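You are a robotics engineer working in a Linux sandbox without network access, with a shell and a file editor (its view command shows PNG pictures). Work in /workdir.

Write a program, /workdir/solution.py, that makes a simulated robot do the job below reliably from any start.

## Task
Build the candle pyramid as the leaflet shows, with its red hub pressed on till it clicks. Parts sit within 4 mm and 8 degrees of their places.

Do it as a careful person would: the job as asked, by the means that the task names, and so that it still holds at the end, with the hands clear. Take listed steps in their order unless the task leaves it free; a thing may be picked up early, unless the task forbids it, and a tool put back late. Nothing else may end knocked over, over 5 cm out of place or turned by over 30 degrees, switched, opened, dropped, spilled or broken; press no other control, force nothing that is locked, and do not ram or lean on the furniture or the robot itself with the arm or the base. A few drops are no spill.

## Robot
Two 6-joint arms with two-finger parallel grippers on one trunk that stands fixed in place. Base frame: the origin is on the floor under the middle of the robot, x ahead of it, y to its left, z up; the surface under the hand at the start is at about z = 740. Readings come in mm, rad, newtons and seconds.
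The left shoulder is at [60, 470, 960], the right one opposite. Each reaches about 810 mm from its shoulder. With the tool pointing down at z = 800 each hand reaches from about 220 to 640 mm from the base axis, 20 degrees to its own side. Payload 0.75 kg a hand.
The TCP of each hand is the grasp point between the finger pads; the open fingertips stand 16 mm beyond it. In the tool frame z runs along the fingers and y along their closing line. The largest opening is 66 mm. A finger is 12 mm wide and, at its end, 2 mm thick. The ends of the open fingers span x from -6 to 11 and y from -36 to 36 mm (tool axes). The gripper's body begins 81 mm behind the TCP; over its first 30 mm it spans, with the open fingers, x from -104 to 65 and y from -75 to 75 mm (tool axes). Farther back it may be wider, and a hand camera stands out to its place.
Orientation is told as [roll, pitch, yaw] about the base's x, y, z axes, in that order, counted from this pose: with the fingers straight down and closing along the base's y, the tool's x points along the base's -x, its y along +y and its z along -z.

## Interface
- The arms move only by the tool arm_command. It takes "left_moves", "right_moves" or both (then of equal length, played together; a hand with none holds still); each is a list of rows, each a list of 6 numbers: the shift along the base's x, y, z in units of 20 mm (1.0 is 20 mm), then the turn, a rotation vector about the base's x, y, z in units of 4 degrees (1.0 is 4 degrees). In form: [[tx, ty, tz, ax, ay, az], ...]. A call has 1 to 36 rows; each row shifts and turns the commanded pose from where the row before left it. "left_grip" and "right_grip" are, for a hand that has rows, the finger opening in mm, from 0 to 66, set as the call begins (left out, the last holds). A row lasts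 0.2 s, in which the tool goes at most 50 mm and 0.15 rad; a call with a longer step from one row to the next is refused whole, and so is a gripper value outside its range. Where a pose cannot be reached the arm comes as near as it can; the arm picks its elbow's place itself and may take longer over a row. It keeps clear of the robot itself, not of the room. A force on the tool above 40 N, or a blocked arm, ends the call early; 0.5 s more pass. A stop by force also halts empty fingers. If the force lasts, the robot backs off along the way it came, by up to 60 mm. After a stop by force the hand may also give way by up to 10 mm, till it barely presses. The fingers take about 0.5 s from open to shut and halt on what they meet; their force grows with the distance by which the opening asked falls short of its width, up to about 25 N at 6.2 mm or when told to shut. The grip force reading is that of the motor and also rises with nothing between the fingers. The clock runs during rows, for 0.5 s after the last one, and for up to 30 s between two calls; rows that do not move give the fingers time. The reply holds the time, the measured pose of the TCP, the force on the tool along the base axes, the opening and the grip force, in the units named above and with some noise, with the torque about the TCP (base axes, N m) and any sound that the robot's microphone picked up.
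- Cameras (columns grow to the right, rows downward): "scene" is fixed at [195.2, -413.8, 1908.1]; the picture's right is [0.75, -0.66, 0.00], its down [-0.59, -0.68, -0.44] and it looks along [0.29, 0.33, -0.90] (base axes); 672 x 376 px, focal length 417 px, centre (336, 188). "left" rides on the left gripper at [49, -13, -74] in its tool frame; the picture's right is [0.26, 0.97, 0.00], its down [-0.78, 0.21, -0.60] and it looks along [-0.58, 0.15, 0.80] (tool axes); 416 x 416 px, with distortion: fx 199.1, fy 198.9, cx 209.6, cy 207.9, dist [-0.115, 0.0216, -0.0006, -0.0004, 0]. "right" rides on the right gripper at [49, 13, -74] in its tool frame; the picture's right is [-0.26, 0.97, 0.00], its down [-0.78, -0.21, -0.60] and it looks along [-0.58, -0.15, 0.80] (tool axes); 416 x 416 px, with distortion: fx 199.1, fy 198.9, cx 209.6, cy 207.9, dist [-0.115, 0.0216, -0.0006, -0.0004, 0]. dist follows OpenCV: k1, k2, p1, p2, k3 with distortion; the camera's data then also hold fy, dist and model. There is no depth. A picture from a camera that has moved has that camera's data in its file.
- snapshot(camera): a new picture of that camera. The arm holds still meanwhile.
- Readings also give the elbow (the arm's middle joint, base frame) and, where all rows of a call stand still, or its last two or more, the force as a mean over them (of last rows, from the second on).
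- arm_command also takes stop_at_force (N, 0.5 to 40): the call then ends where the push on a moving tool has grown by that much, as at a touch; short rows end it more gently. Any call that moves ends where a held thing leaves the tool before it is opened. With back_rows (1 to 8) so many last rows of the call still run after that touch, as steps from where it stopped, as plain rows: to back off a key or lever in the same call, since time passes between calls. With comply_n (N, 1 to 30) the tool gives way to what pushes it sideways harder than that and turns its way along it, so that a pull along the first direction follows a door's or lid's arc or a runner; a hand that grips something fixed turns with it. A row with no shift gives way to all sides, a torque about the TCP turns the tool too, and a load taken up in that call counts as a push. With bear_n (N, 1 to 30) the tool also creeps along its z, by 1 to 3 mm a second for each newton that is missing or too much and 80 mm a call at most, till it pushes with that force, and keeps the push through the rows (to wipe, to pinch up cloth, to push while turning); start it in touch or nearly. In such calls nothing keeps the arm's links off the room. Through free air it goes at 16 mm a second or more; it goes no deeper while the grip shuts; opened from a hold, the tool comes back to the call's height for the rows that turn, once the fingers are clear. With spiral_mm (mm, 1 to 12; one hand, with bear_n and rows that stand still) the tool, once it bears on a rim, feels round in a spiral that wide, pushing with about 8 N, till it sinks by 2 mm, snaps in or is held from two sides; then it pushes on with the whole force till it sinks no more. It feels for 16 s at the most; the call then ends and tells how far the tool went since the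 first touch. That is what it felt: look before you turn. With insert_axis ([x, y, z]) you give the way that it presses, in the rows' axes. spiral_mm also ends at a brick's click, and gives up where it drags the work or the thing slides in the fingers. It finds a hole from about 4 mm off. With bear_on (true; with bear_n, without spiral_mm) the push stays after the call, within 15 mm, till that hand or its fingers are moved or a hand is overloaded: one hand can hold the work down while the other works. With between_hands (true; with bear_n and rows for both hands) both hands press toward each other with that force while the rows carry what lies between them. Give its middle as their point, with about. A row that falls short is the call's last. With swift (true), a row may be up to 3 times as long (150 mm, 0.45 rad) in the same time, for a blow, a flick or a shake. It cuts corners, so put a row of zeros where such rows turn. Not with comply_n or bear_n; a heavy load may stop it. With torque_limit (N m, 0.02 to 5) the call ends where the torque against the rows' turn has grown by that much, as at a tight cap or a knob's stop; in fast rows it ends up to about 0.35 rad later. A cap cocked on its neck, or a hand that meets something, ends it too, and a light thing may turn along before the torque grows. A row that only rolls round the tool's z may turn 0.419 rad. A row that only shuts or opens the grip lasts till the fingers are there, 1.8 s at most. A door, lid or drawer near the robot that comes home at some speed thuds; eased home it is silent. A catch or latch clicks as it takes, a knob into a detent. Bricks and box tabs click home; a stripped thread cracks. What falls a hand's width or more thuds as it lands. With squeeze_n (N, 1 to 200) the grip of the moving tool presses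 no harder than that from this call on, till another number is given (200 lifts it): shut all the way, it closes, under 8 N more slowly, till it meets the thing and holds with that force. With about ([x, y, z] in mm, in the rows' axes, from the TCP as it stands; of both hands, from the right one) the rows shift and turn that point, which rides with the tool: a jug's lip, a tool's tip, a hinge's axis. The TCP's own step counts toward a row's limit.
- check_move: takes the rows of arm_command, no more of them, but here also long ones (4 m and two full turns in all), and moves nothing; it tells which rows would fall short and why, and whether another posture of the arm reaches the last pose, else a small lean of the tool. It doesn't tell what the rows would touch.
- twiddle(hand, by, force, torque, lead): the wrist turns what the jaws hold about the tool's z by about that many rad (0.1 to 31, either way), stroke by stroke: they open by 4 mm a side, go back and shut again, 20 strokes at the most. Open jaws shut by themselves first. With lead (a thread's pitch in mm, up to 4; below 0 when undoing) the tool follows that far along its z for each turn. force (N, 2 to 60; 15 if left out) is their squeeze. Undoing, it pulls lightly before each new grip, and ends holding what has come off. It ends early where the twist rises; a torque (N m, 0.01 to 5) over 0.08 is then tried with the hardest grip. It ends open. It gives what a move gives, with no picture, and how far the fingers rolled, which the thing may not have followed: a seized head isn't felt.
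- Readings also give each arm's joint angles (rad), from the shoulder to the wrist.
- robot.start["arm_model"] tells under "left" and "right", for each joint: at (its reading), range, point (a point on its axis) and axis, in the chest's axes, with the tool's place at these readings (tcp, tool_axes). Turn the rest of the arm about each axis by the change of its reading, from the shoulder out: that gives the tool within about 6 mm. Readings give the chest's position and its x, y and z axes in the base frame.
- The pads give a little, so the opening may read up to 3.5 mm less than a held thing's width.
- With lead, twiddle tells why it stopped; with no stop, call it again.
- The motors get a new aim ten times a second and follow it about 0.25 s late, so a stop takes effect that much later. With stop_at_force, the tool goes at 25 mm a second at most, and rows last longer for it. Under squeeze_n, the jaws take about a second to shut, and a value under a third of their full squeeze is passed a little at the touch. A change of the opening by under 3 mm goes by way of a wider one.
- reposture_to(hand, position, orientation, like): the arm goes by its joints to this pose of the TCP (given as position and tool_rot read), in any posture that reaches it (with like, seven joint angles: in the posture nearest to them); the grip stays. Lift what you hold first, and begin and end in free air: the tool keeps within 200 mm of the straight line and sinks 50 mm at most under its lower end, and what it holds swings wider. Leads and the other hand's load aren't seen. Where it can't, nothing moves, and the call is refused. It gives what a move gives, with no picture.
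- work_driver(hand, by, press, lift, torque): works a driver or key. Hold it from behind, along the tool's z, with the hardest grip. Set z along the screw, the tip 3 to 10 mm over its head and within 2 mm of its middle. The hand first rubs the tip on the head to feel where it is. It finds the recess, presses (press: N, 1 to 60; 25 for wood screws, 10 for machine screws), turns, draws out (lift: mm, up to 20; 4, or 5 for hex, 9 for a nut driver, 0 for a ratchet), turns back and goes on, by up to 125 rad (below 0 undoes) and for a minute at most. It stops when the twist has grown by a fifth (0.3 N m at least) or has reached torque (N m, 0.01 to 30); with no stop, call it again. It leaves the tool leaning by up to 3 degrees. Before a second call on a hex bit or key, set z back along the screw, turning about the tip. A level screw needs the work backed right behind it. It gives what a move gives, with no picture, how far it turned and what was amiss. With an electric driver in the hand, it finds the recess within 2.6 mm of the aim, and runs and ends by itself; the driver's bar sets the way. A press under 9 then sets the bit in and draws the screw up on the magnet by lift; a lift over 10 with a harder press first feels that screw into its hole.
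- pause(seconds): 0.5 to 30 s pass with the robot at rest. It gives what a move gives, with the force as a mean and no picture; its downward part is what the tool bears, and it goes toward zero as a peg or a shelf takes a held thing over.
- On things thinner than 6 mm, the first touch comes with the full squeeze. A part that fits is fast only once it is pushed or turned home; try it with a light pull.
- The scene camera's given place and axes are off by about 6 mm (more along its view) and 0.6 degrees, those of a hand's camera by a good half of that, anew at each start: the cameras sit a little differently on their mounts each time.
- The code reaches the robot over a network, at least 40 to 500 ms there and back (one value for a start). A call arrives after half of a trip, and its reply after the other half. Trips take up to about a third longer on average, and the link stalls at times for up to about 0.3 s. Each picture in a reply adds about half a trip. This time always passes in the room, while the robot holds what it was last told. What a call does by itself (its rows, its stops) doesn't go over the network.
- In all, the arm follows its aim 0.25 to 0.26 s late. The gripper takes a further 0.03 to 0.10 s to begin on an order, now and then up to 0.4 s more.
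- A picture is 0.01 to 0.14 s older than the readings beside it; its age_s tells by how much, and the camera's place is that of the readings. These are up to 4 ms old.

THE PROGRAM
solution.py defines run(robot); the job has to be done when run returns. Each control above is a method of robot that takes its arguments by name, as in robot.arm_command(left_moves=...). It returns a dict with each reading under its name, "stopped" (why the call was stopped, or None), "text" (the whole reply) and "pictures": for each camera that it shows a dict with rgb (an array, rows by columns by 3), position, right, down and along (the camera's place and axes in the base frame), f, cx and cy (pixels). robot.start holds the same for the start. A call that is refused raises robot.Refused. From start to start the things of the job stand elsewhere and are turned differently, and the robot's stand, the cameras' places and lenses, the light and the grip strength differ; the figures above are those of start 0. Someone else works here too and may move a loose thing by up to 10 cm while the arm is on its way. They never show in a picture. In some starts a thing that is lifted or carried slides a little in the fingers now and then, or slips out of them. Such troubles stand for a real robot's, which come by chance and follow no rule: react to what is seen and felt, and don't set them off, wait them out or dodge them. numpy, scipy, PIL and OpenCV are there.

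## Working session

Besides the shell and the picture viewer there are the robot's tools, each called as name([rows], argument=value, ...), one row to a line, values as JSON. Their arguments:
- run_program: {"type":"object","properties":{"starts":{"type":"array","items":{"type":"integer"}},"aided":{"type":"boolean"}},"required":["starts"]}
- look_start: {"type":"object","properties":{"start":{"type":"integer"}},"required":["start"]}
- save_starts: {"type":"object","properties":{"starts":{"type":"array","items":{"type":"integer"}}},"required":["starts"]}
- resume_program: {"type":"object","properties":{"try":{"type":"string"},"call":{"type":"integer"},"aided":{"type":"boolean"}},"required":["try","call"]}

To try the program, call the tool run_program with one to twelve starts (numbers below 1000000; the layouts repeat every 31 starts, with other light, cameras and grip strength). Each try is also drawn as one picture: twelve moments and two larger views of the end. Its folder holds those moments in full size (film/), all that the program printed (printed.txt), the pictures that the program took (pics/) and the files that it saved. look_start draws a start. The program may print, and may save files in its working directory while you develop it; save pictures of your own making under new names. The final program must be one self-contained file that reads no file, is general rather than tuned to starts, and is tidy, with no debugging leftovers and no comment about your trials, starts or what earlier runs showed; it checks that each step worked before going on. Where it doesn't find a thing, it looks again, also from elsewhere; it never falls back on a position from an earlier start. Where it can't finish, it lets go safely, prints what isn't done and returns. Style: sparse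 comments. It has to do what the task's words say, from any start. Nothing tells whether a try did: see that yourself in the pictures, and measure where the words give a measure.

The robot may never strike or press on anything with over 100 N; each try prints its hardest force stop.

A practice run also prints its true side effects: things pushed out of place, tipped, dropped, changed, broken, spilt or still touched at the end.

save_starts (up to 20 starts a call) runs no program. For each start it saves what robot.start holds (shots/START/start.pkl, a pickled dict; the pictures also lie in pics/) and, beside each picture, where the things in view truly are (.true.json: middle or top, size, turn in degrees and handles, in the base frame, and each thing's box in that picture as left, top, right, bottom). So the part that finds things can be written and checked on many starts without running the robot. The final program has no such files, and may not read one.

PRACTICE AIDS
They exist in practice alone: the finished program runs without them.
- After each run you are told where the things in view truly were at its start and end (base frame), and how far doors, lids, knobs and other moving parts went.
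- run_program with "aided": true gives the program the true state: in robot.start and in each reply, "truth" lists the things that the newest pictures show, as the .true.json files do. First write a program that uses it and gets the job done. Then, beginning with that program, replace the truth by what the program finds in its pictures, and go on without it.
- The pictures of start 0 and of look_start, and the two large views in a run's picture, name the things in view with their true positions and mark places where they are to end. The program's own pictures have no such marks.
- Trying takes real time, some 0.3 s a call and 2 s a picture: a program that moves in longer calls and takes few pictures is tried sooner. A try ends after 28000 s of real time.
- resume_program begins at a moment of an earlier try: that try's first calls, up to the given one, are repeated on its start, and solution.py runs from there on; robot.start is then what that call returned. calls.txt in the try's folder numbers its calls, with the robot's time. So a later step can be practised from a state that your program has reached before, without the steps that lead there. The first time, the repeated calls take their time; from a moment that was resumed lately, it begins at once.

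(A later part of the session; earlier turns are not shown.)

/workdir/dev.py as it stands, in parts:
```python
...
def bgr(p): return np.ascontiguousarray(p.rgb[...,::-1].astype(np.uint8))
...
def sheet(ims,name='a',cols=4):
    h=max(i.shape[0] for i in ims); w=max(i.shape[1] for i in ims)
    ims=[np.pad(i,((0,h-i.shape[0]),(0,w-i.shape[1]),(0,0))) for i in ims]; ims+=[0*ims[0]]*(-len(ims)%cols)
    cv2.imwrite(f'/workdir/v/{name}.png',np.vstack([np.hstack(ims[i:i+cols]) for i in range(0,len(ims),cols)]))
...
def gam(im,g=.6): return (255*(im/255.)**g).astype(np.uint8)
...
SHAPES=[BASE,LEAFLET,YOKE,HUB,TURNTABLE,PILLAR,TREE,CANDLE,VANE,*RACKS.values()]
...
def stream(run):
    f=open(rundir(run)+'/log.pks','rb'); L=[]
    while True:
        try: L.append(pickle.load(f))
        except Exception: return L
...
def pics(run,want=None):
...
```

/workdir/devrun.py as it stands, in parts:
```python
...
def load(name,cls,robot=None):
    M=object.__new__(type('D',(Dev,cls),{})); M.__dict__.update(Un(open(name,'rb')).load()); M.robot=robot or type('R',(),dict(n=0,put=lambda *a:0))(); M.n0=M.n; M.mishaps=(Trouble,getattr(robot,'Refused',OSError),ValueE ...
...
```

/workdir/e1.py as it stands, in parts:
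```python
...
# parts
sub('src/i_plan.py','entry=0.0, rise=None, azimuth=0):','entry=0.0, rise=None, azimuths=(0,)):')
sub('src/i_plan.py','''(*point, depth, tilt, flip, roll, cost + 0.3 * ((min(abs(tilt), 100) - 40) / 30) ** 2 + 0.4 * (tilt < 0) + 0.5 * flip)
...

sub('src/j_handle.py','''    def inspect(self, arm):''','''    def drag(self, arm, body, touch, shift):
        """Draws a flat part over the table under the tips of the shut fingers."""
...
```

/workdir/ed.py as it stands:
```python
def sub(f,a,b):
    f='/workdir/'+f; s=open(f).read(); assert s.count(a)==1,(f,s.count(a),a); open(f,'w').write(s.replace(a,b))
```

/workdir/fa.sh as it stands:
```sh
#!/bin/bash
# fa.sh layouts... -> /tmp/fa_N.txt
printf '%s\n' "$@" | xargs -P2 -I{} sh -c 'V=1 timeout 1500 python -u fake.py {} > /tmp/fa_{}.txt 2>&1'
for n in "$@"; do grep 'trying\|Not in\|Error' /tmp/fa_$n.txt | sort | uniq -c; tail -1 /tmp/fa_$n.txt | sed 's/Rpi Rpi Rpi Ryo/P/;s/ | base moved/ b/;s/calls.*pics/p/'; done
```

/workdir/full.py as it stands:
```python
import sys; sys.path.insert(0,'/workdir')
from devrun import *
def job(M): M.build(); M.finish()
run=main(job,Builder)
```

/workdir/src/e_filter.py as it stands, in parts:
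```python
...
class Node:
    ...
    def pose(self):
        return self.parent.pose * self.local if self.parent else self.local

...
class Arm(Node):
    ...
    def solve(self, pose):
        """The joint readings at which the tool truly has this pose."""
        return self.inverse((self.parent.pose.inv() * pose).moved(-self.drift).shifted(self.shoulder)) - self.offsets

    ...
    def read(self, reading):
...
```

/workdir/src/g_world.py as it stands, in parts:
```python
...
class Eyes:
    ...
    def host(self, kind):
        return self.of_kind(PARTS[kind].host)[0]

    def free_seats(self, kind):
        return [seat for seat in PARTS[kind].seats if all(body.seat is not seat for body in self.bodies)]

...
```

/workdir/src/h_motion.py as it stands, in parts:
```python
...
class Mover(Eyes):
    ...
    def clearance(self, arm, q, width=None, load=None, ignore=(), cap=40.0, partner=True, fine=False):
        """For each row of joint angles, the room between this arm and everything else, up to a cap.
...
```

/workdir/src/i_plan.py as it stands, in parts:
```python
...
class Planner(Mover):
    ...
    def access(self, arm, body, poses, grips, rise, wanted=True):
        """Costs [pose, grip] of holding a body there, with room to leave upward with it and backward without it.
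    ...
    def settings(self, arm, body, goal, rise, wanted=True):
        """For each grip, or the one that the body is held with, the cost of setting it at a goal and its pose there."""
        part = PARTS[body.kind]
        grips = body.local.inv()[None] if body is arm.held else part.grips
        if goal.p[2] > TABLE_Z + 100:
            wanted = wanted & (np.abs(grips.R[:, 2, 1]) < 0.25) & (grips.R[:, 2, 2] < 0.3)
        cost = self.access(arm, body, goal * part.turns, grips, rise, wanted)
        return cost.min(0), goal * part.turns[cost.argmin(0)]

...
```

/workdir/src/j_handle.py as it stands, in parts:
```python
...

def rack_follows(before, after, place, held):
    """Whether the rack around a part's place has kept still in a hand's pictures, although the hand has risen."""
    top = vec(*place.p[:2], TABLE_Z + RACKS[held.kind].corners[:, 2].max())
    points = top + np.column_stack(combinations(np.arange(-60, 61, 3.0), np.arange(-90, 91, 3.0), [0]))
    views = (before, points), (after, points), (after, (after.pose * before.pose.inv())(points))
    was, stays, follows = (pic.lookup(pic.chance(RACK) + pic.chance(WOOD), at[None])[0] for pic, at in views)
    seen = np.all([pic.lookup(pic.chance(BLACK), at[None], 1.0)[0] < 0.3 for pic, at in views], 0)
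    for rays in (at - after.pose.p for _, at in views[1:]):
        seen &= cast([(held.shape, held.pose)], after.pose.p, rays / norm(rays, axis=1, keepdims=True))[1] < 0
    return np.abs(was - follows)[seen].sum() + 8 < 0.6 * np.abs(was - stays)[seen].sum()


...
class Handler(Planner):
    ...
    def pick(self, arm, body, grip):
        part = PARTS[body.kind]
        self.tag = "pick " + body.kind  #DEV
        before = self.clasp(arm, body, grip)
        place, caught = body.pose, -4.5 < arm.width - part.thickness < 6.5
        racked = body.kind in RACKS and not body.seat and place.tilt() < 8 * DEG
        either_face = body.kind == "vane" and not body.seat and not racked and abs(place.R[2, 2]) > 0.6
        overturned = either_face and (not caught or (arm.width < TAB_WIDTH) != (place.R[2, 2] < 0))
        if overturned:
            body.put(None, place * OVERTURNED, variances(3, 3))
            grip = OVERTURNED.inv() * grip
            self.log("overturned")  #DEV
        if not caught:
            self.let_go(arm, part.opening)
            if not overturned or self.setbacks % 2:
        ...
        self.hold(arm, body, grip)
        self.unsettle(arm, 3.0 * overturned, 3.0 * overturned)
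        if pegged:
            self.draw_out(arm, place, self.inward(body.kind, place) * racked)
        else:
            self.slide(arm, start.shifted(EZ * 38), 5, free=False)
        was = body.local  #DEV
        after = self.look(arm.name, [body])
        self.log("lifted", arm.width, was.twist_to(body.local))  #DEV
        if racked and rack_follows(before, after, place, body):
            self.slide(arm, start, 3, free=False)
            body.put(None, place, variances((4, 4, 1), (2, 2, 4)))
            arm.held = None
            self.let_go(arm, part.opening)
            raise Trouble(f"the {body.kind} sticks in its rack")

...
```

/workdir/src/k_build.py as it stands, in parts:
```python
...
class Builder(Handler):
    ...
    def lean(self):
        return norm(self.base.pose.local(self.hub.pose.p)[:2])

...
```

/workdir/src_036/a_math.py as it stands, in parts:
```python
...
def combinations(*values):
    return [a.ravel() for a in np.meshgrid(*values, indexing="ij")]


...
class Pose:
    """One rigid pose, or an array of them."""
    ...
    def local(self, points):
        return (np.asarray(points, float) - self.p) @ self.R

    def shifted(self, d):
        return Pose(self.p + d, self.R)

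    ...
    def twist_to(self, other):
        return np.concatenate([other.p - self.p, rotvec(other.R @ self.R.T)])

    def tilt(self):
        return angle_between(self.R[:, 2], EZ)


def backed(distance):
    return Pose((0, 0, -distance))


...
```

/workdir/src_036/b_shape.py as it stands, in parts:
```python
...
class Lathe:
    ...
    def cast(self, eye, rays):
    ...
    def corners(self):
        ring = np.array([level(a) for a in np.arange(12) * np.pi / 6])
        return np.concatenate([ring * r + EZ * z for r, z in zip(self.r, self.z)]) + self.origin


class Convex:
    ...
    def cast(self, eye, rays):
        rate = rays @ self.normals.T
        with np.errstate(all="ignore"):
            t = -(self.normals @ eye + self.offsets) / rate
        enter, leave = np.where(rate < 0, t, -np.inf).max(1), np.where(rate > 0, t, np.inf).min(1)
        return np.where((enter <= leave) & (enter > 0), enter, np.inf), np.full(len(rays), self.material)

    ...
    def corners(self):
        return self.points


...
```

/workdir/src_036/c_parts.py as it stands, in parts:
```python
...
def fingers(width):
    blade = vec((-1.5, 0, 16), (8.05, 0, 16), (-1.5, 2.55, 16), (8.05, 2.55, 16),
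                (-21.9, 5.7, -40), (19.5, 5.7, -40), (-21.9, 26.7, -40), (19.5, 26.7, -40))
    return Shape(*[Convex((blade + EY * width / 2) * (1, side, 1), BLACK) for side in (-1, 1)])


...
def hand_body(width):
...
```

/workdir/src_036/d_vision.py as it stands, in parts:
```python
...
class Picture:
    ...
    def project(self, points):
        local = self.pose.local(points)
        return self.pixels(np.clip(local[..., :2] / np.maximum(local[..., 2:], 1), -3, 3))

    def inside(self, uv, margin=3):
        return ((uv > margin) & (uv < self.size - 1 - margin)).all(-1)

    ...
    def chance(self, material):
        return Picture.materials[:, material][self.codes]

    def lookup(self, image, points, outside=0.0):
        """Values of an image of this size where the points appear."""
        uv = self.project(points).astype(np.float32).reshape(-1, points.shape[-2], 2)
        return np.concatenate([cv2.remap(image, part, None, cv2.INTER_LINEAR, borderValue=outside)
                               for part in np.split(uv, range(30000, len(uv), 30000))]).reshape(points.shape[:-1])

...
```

```bash
cd /workdir; cat > fixE.py <<'E'
from ed import sub
sub('src/j_handle.py','''racked = body.kind in RACKS and not body.seat and''','''racked = body.kind in RACKS and not body.parent and''')
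sub('src/j_handle.py','''body.kind == "vane" and not body.seat and not racked''','''body.kind == "vane" and not body.parent and not racked''')
E
python fixE.py; cat > t95.py <<'E'
from devrun import *
S=stream('034_start340'); R={e[1]:e[2] for e in S if e[0]=='pic'}; L=[e for e in S if e[0]!='pic']
F=sorted(glob.glob('runs/035_start340/pics/*.png'),key=lambda f:int(os.path.basename(f).split('_')[0])); FF={}
for n in ('left','right'):
    I=[i for i,e in enumerate(L) if n in (e[2].get('pictures') or {})]; G=[f for f in F if f.endswith(n+'.png')]
    for i,f in zip(I,G): FF[i,n]=f
print(FF[793,'left'],FF[798,'left'])
def P(i):
    n=R[i]['name']; p=Picture(n,dict(L[i][2]['pictures'][n],rgb=cv2.imread(FF[i,n])[...,::-1])); p.pose=Pose(*R[i]['pose']); p.white=R[i]['white']; return p
I=sorted(R); ims=[]
def score(before,after,place,kind,hidden,mode):
    top = vec(*place.p[:2], TABLE_Z + RACKS[kind].corners[:, 2].max())
    points = top + np.column_stack(combinations(np.arange(-60, 61, 3.0), np.arange(-180, 181, 3.0) if mode&1 else np.arange(-90,91,3.), [0]))
    views = (before, points), (after, points), (after, (after.pose * before.pose.inv())(points))
    was, stays, follows = (pic.lookup(pic.chance(RACK) + pic.chance(WOOD), at[None])[0] for pic, at in views)
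    seen = np.all([pic.inside(pic.project(at)) for pic,at in views],0) if mode&2 else np.all([pic.lookup(pic.chance(BLACK), at[None], 1.0)[0] < 0.3 for pic, at in views], 0)
    for rays in (at - after.pose.p for _, at in views[1:]):
        seen &= cast(hidden, after.pose.p, rays / norm(rays, axis=1, keepdims=True))[1] < 0
    a,b=np.abs(was - follows)[seen].sum(),np.abs(was - stays)[seen].sum()
    return '%d/%d=%.2f'%(a,b,(a+8)/b)
for i,j in zip(I,I[1:]):
    for k,(x,y) in enumerate(zip(R[i]['bodies'],R[j]['bodies'])):
        if j<800 and x[0] in RACKS and x[4] is None and y[4] in HANDS and Pose(*x[2]).tilt()<8*DEG:
            a,w,q=R[j]['arms'][y[4]]
            hidden=[(SHAPES[y[1]],Pose(*y[2])),(fingers(w),Pose(*a)),(hand_body(w),Pose(*a))]
            b,f=P(i),P(j); print(j,x[0],[score(b,f,Pose(*x[2]),x[0],hidden,m) for m in range(4)]); ims+=[bgr(b),bgr(f)]
sheet([cv2.resize(cv2.rotate(gam(i,.7),cv2.ROTATE_180),(250,250),interpolation=cv2.INTER_AREA) for i in ims[-8:]])
E
python t95.py
```

```text
Traceback (most recent call last):
  File "/workdir/t95.py", line 7, in <module>
    print(FF[793,'left'],FF[798,'left'])
          ~~^^^^^^^^^^^^
KeyError: (793, 'left')
```

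View /workdir/v/a.png

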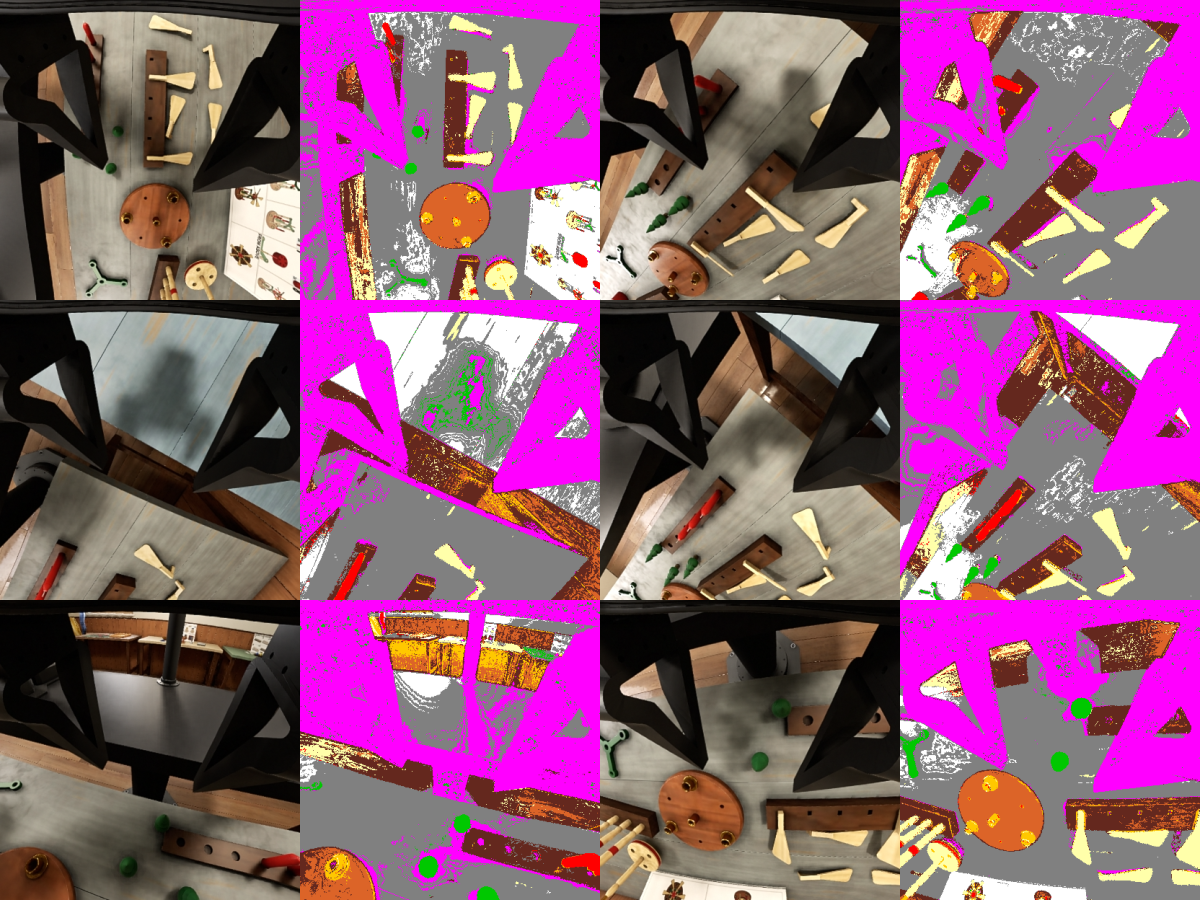

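```bash
cd /workdir; ls runs/035_start340/pics/*.png | wc -l; ls runs/035_start340/pics/*.png | xargs -n1 basename | tr '\n' ' ' | cut -c1-600; ls runs/035_start340; for d in runs/*/pics; do n=$(ls $d | wc -l); [ $n -gt 20 ] && echo $d $n; done
```

```text
4
848_left.png 853_left.png 854_scene.png 855_right.png 
calls.txt
film
film.png
log.pks
pics
printed.txt
solution.py
runs/036_start337/pics 22
runs/036_start339/pics 42
```

```bash
cd /workdir; cat > t95.py <<'E'
from devrun import *
def score(before,after,place,kind,hidden,mode):
    top = vec(*place.p[:2], TABLE_Z + RACKS[kind].corners[:, 2].max())
    points = top + np.column_stack(combinations(np.arange(-60, 61, 3.0), np.arange(-180, 181, 3.0) if mode&1 else np.arange(-90,91,3.), [0]))
    views = (before, points), (after, points), (after, (after.pose * before.pose.inv())(points))
    was, stays, follows = (pic.lookup(pic.chance(RACK) + pic.chance(WOOD), at[None])[0] for pic, at in views)
    seen = np.all([pic.inside(pic.project(at)) for pic,at in views],0) if mode&2 else np.all([pic.lookup(pic.chance(BLACK), at[None], 1.0)[0] < 0.3 for pic, at in views], 0)
    for rays in (at - after.pose.p for _, at in views[1:]):
        seen &= cast(hidden, after.pose.p, rays / norm(rays, axis=1, keepdims=True))[1] < 0
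    a,b=np.abs(was - follows)[seen].sum(),np.abs(was - stays)[seen].sum()
    return '%d/%d=%.2f'%(a,b,(a+8)/b)
def hid(r,k,w0):
    y=r['bodies'][k]; a,w,q=r['arms'][y[4]]
    return [(SHAPES[y[1]],Pose(*y[2]))]+[(f(x),Pose(*a)) for f in (fingers,hand_body) for x in (w,w0)]
if len(sys.argv)<2:
    import t83
    print([score(t83.before,t83.after,t83.place,'vane',hid(t83.R[798],t83.j,19),m) for m in range(4)])
    sheet([cv2.rotate(i,cv2.ROTATE_180) for i in (gam(bgr(t83.before)),gam(bgr(t83.after)))])
for run in sorted(sum((glob.glob(f'runs/{a}*') for a in sys.argv[1:]),[])):
    run=run[5:]; R={e[1]:e[2] for e in stream(run) if e[0]=='pic'}; I=sorted(R)
    for i,j in zip(I,I[1:]):
      for k,(x,y) in enumerate(zip(R[i]['bodies'],R[j]['bodies'])):
        if x[0] in RACKS and x[4] is None and y[4] in HANDS and Pose(*x[2]).tilt()<8*DEG:
            b,f=pics(run,lambda n,r:n in(i,j)); print(run,j,x[0],*[score(b,f,Pose(*x[2]),x[0],hid(R[j],k,R[i]['arms'][y[4]][1]),m) for m in range(4)])
E
python t95.py
```

```text
['84/112=0.82', '204/375=0.57', '118/153=0.83', '255/420=0.63']
```

View /workdir/v/a.png

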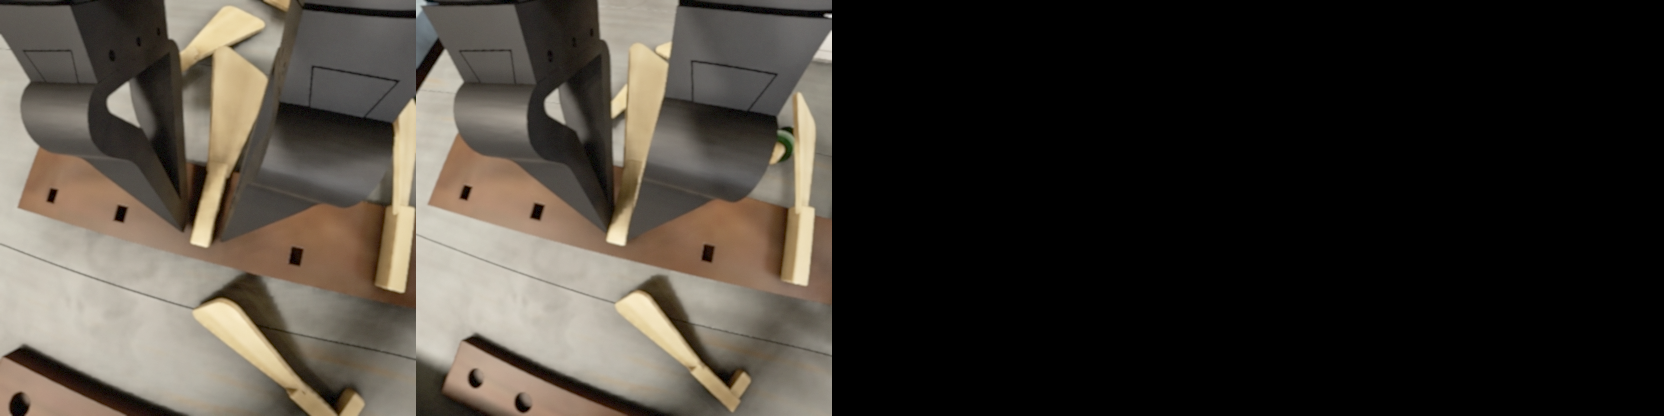

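```bash
cd /workdir; cat > fixE.py <<'E'
from ed import sub
sub('src/j_handle.py','''def rack_follows(before, after, place, held):
    """Whether the rack around a part's place has kept still in a hand's pictures, although the hand has risen."""''','''def rack_rise(before, after, place, held):
    """How many times better two pictures agree if the rack around a place rose with the hand than if it stayed."""''')
sub('src/j_handle.py','np.arange(-90, 91, 3.0), [0]))','np.arange(-180, 181, 3.0), [0]))')
sub('src/j_handle.py','''    return np.abs(was - follows)[seen].sum() + 8 < 0.6 * np.abs(was - stays)[seen].sum()''','''    return np.abs(was - stays)[seen].sum() / (np.abs(was - follows)[seen].sum() + 8)''')
sub('src/j_handle.py','''was.twist_to(body.local))  #DEV
        if racked and rack_follows(before, after, place, body):''','''was.twist_to(body.local), *["rise", float(rack_rise(before, after, place, body))] if racked else ())  #DEV
        if racked and rack_rise(before, after, place, body) > (1.05 if body.failures < 3 else 1.6):''')
E
python fixE.py; sed -i 's/rack_follows/rack_rise/' t83.py; python t83.py | head -1; time ./fa.sh 23 29 4 30
```

```text
[359.51 359.54 764.46] 2.3204332902819416 2.109567
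      1 AttributeError: 'types.SimpleNamespace' object has no attribute 'pose'
23 Lva* down Rtu Ltr Ltr Rtr Rpi b 0 p 60 t 206 cpu 8
      1 AttributeError: 'types.SimpleNamespace' object has no attribute 'pose'
29 Rba down SHOVEl Lva* down Rtu Ltr Ltr Rtr Rpi b 121 p 68 t 255 cpu 12
      1 AttributeError: 'types.SimpleNamespace' object has no attribute 'pose'
4 Rba down Rva b 62 p 10 t 47 cpu 7
      1 AttributeError: 'types.SimpleNamespace' object has no attribute 'pose'
30 Lva* down Lva* down Rtu Ltr Ltr Ltr Rpi b 0 p 66 t 252 cpu 10
real	0m24.130s
user	0m40.785s
sys	0m0.396s
```

```bash
cd /workdir; grep -n "rack_follows" fake.py; sed -i 's/rack_follows/rack_rise/' fake.py; cat fake.py | cut -c1-200 | head -90; time ./fa.sh 23 29 4 30
```

```text
18:import dev; dev.rack_follows=lambda *a:False
"fake.py layouts...: the whole job with a perfect kinematic robot and no pictures"
from devrun import *
import types
class Fake:
    class Refused(Exception): pass
    def __init__(s,start): s.start=start; s.n=0; s.t=0; s.r=dict(start,stopped=None,text=''); s.truth=None
    def put(s,x): pass
    def arm_command(s,**k):
        s.n+=1; M=s.M
        for h in HANDS:
            if h+'_moves' in k:
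                a=M.arms[h]; s.t+=.2*len(k[h+'_moves'])+.9; assert len(k[h+'_moves'])<=36
                q=a.aim-a.sag-a.way*a.friction if np.abs(k[h+'_moves']).any() else a.q
                s.r[h+'_joint angles']=np.insert(q,2,0)
                if h+'_grip' in k: s.r[h+'_width']=k[h+'_grip'] or (4.6 if M.want_kind=='vane' and M.tab else PARTS[M.want_kind].thickness)*('squeeze_n' in k)
        s.r['heard']='snap' if M.want_kind=='hub' and M.tag.startswith('set') and M.heard_ok() else None; s.r['time']=s.t
        return dict(s.r)
import dev; dev.rack_rise=lambda *a:False
class Sim(Dev,Builder):
    want_kind=None; tag=''; pics=0
    def heard_ok(s): b=s.of_kind('hub')[0]; return s.rotor.pose.local(b.pose.p)[2]<196
    def pick(s,arm,body,grip): s.want_kind=body.kind; s.ops.append(arm.name[0].upper()+body.kind[:2]); super().pick(arm,body,grip)
    tab=False
    def clasp(s,arm,body,grip): s.tab=grip.R[2,2]>.55; s.ops[-1]+='*'*bool(body.kind=='vane' and abs(grip.R[1,1])<.999); return super().clasp(arm,body,grip)
    def hand_over(s,a): s.ops.append('HAND'); super().hand_over(a)
    def turn_rotor(s,a): s.ops.append('T%d'%round(a/DEG)); s.want_kind='turntable'; super().turn_rotor(a)
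    def put_down(s,a,p): s.ops.append('down'); super().put_down(a,p)
    def look(s,*a): s.pics+=1; return types.SimpleNamespace(fits={})
    def discover(s,*a): pass
    def survey(s):
        for a in s.arms.values(): s.park(a)
        s.place_racks(); s.table=ConvexHull(np.vstack([b.pose(b.shape.corners)[:,:2] for b in s.bodies if b.sure])).equations
    def shove(s,arm,body,*a): z0=body.local.p[2]; s.ops.append('SHOVE'+arm.name[0]); s.want_kind='vane'; super().shove(arm,body,*a); body.local=Pose((*body.local.p[:2],z0),body.local.R); body.trust=.8
    def search(s,bodies,*a):
        for b in bodies: b.trust=.8
    def checkpoint(s):
        d=dict(s.__dict__,n=0); d.pop('robot'); d.pop('survey',0); d['r']=s.robot.r; Pk(open(f'/tmp/fk_{s.lay}_{len(s.ops)}.pkl','wb')).dump(d)
    def report(s,*a): pass
    def push(s,arm,seat,goal,wobble):
        h=(s.host(arm.held.kind).pose*seat).local((goal*arm.held.local).p)[2]
        return super().push(arm,seat,goal.shifted(EZ*max(-h,0)),wobble)
    def route(s,arm,goal,*a):
        r=super().route(arm,goal,*a)
        if not r and V:
            print('NOWAY',s.tag,arm.name,'held' if arm.held else '',[f.name for f in traceback.extract_stack()[-5:-1]],arm.q,goal,s.clearance(arm,np.array([arm.q,goal])),arm.pose.p.round(),arm.pose_at
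            d=dict(s.__dict__,n=0,goal=goal,armname=arm.name); d.pop('robot'); d.pop('survey',0); d['r']=s.robot.r; Pk(open(f'/tmp/nw_{s.lay}_{s.robot.n}.pkl','wb')).dump(d)
        return r
    def hear(s): return ''
    def log(s,*a):
        if V: Dev.log(s,*a)
def world(n):
    S=pickle.load(open(f'/workdir/shots/{n}/start.pkl','rb')); rb=Fake(S); M=Sim(rb); rb.M=M; M.ops=[]; M.lay=n
    f=f'/workdir/shots/{n}/world.pkl'
    for b,(k,sh,x) in zip(M.bodies,pickle.load(open(f,'rb'))):
        if sh is not None: b.shape=SHAPES[sh]; b.local=Pose(*x); b.trust=.8
    return M
def again(n,k):
    M=object.__new__(Sim); M.__dict__.update(Un(open(f'/tmp/fk_{n}_{k}.pkl','rb')).load()); M.robot=Fake(M.r); M.robot.M=M; M.survey=lambda:0; return M
V=os.environ.get('V')
if __name__=='__main__':
    for n in sys.argv[1:]:
        M=again(*n.split(':')) if ':' in n else world(n); t=time.process_time(); b0=M.base.pose.p
        try: M.build(); M.finish()
        except Exception: traceback.print_exc()
        print(n,' '.join(M.ops),'| base moved %d calls %d pics %d t %d cpu %d'%(norm(M.base.pose.p-b0),M.robot.n,M.pics,M.robot.t,time.process_time()-t),flush=True)
23 Lva* down Rtu Ltr Ltr Rtr P Lca Rca Lca Lca Rhu Lva Lva Lva Lva T40 Lva T60 Lva b 0 p 282 t 983 cpu 15
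29 Rba down SHOVEl Lva* down Rtu Ltr Ltr Rtr P Lca Rca Lca Lca Rhu Lva Lva T-40 Lva Lva Lva down T-40 Lva Lva* down T140 T20 Lva b 121 p 306 t 1137 cpu 22
4 Rba down Rva down Rva* down Rtu Rtr Rtr Ltr P Lca Rca Rca Rhu Rva Rva Rva Lva down Rva Lva down Rva Lva down T40 Rva b 62 p 296 t 1143 cpu 31
30 Lva* down Lva* down Rtu Ltr Ltr Ltr P Lca Rca Lca Lca Rhu Lva Lva Lva Lva T40 Lva Lva b 0 p 286 t 972 cpu 17
real	0m48.299s
user	1m28.975s
sys	0m0.950s
```

```bash
cd /workdir; cat runs/03[24]_*/out.txt runs/033_*/printed.txt | grep "trying again" | sort | uniq -c | sort -rn | head -30; grep -c "place is out of reach" runs/03[24]_*/out.txt runs/033_*/printed.txt | grep -v ":0"; cat > t96.py <<'E'
from devrun import *
for f in sorted(glob.glob('runs/03[24]_*/out.txt')):
    L=open(f).read().split('\n')
    for a,b in zip(L,L[1:]):
        if 'place is out of reach' in a and b.startswith('== check'):
            M=load(f[:-7]+'ck_%s.pkl'%b.split()[2],Builder); M.unrest=0
            for arm in M.arms.values():
                if arm.held:
                    body=arm.held; part=PARTS[body.kind]; g=body.local.inv(); out=[]
                    for seat in M.free_seats(body.kind):
                        tools=M.host(body.kind).pose*seat*part.turns*g
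                        st=[tools*backed(BACK_OFF*s) for s in (0,.4,1)]+[tools.shifted(EZ*part.rise*s) for s in (.5,1)]
                        q=np.array([arm.solve(s) for s in st]); mg=np.minimum(q-JOINT_LOW,JOINT_HIGH-q).min(0); k=mg.min(1).argmax()
                        room=[M.clearance(arm,q[i,k][None],part.opening if i<3 else part.thickness,False,[body],12,False,True)[0] for i in range(5)]
                        out.append((round(float(mg[k].min()),3),int(mg[k].argmin()),round(float(np.ptp(q[:,k],axis=0).max()),2),round(float(min(room)),1),int(np.argmin(room))))
                    print(f[5:-8],b.split()[2],arm.name,body.kind,'R',g.R[2,1:].round(2),sorted(out)[::-1][:2],'lean %.1f'%M.lean())
E
python t96.py
```

```text
     19 vane: the arm was stopped; trying again
     11 vane: the place is out of reach; trying again
      8 vane: out of reach; trying again
      6 vane: the vane is not in the grip; trying again
      4 vane: the vane is not where it was; trying again
      4 tree: not found; trying again
      3 tree: the pyramid is not where it was; trying again
      3 tree: out of reach; trying again
      2 vane: the vane slipped out; trying again
      2 hub: the hub is not where it was; trying again
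      1 yoke: the yoke is not where it was; trying again
      1 vane: the vane sticks in its rack; trying again
      1 vane: the vane does not go in; trying again
      1 vane: the rotor is out of reach; trying again
      1 vane: the pyramid is not where it was; trying again
      1 vane: not found; trying again
      1 turntable: the vane slipped out; trying again
      1 turntable: the vane is not where it was; trying again
      1 turntable: the vane is not in the grip; trying again
      1 turntable: the turntable slipped out; trying again
      1 turntable: the base is not where it was; trying again
      1 tree: the tree is not where it was; trying again
      1 tree: the tree does not go in; trying again
      1 tree: the arm was stopped; trying again
      1 candle: the place is out of reach; trying again
      1 candle: the candle sticks in its rack; trying again
      1 candle: the candle is not where it was; trying again
runs/032_start248/out.txt:1
runs/032_start261/out.txt:2
runs/034_start335/out.txt:2
runs/034_start339/out.txt:2
runs/034_start345/out.txt:1
runs/034_start352/out.txt:1
runs/034_start354/out.txt:2
runs/033_start314/printed.txt:1
032_start248 622 left vane R [ 0.02 -0.72] [(0.589, 2, 0.14, -6.0, 0), (0.472, 4, 0.17, -5.9, 0)] lean 0.3
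032_start261 534 left vane R [ 0.01 -0.71] [(0.096, 2, 0.35, -0.1, 0), (-0.263, 2, 0.19, -7.4, 0)] lean 0.7
032_start261 561 left vane R [ 0.  -0.5] [(0.259, 4, 0.26, -1.8, 0), (0.237, 2, 0.27, -1.8, 0)] lean 0.7
034_start335 483 left candle R [-0.02 -0.9 ] [(0.34, 1, 0.13, -19.2, 0), (0.271, 1, 0.14, -21.6, 3)] lean 438.7
034_start335 785 left vane R [-0.02 -0.72] [(0.485, 2, 0.19, -1.1, 0), (-0.25, 2, 0.06, 12.0, 0)] lean 10.3
034_start339 609 left vane R [-0.   -0.49] [(0.425, 1, 0.23, -0.0, 0), (0.349, 4, 0.24, -0.0, 0)] lean 1.2
034_start339 898 left vane R [ 0.01 -0.9 ] [(-0.249, 2, 0.39, 12.0, 0), (-0.249, 2, 0.07, 12.0, 0)] lean 6.6
034_start345 1077 right vane R [ 0.01 -0.97] [(0.764, 4, 0.13, 0.9, 0), (0.24, 4, 0.21, 0.3, 0)] lean 5.7
034_start352 842 left vane R [ 0.   -0.87] [(-0.045, 2, 0.31, 12.0, 0), (-0.249, 2, 0.06, 12.0, 0)] lean 9.1
034_start354 537 left vane R [-0.   -0.51] [(0.451, 1, 0.25, -1.2, 0), (0.427, 4, 0.25, -1.2, 0)] lean 0.1
034_start354 802 right vane R [ 0.01 -0.88] [(0.592, 2, 0.11, -0.3, 0), (0.587, 2, 0.11, -4.5, 0)] lean 9.9
```

```bash
cd /workdir; cat > fixE.py <<'E'
from ed import sub
sub('src/i_plan.py','''        cost = self.access(arm, body, goal * part.turns, grips, rise, wanted)
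''','''        cost = self.access(arm, body, goal.shifted(EZ * (body is arm.held)) * part.turns, grips, rise, wanted)
''')
E
python fixE.py; ./fa.sh 14 17; cp -r src src_037; cp full.py solution.py
```

```text
14 Rva down Lva* down Rtu Rtr Ltr Ltr P Rca Lca Lca Rhu Rva T-20 Lva T80 Lva T60 Lva T80 Lva Lva down Rva b 0 p 284 t 1041 cpu 22
17 Rba down Rtu Rtr Ltr Ltr P Lca Rca Lca Lca Rhu Rva T-20 Rva Lva down Rva Lva down Rva Lva down Lva T180 T40 Lva b 85 p 302 t 1104 cpu 23
```

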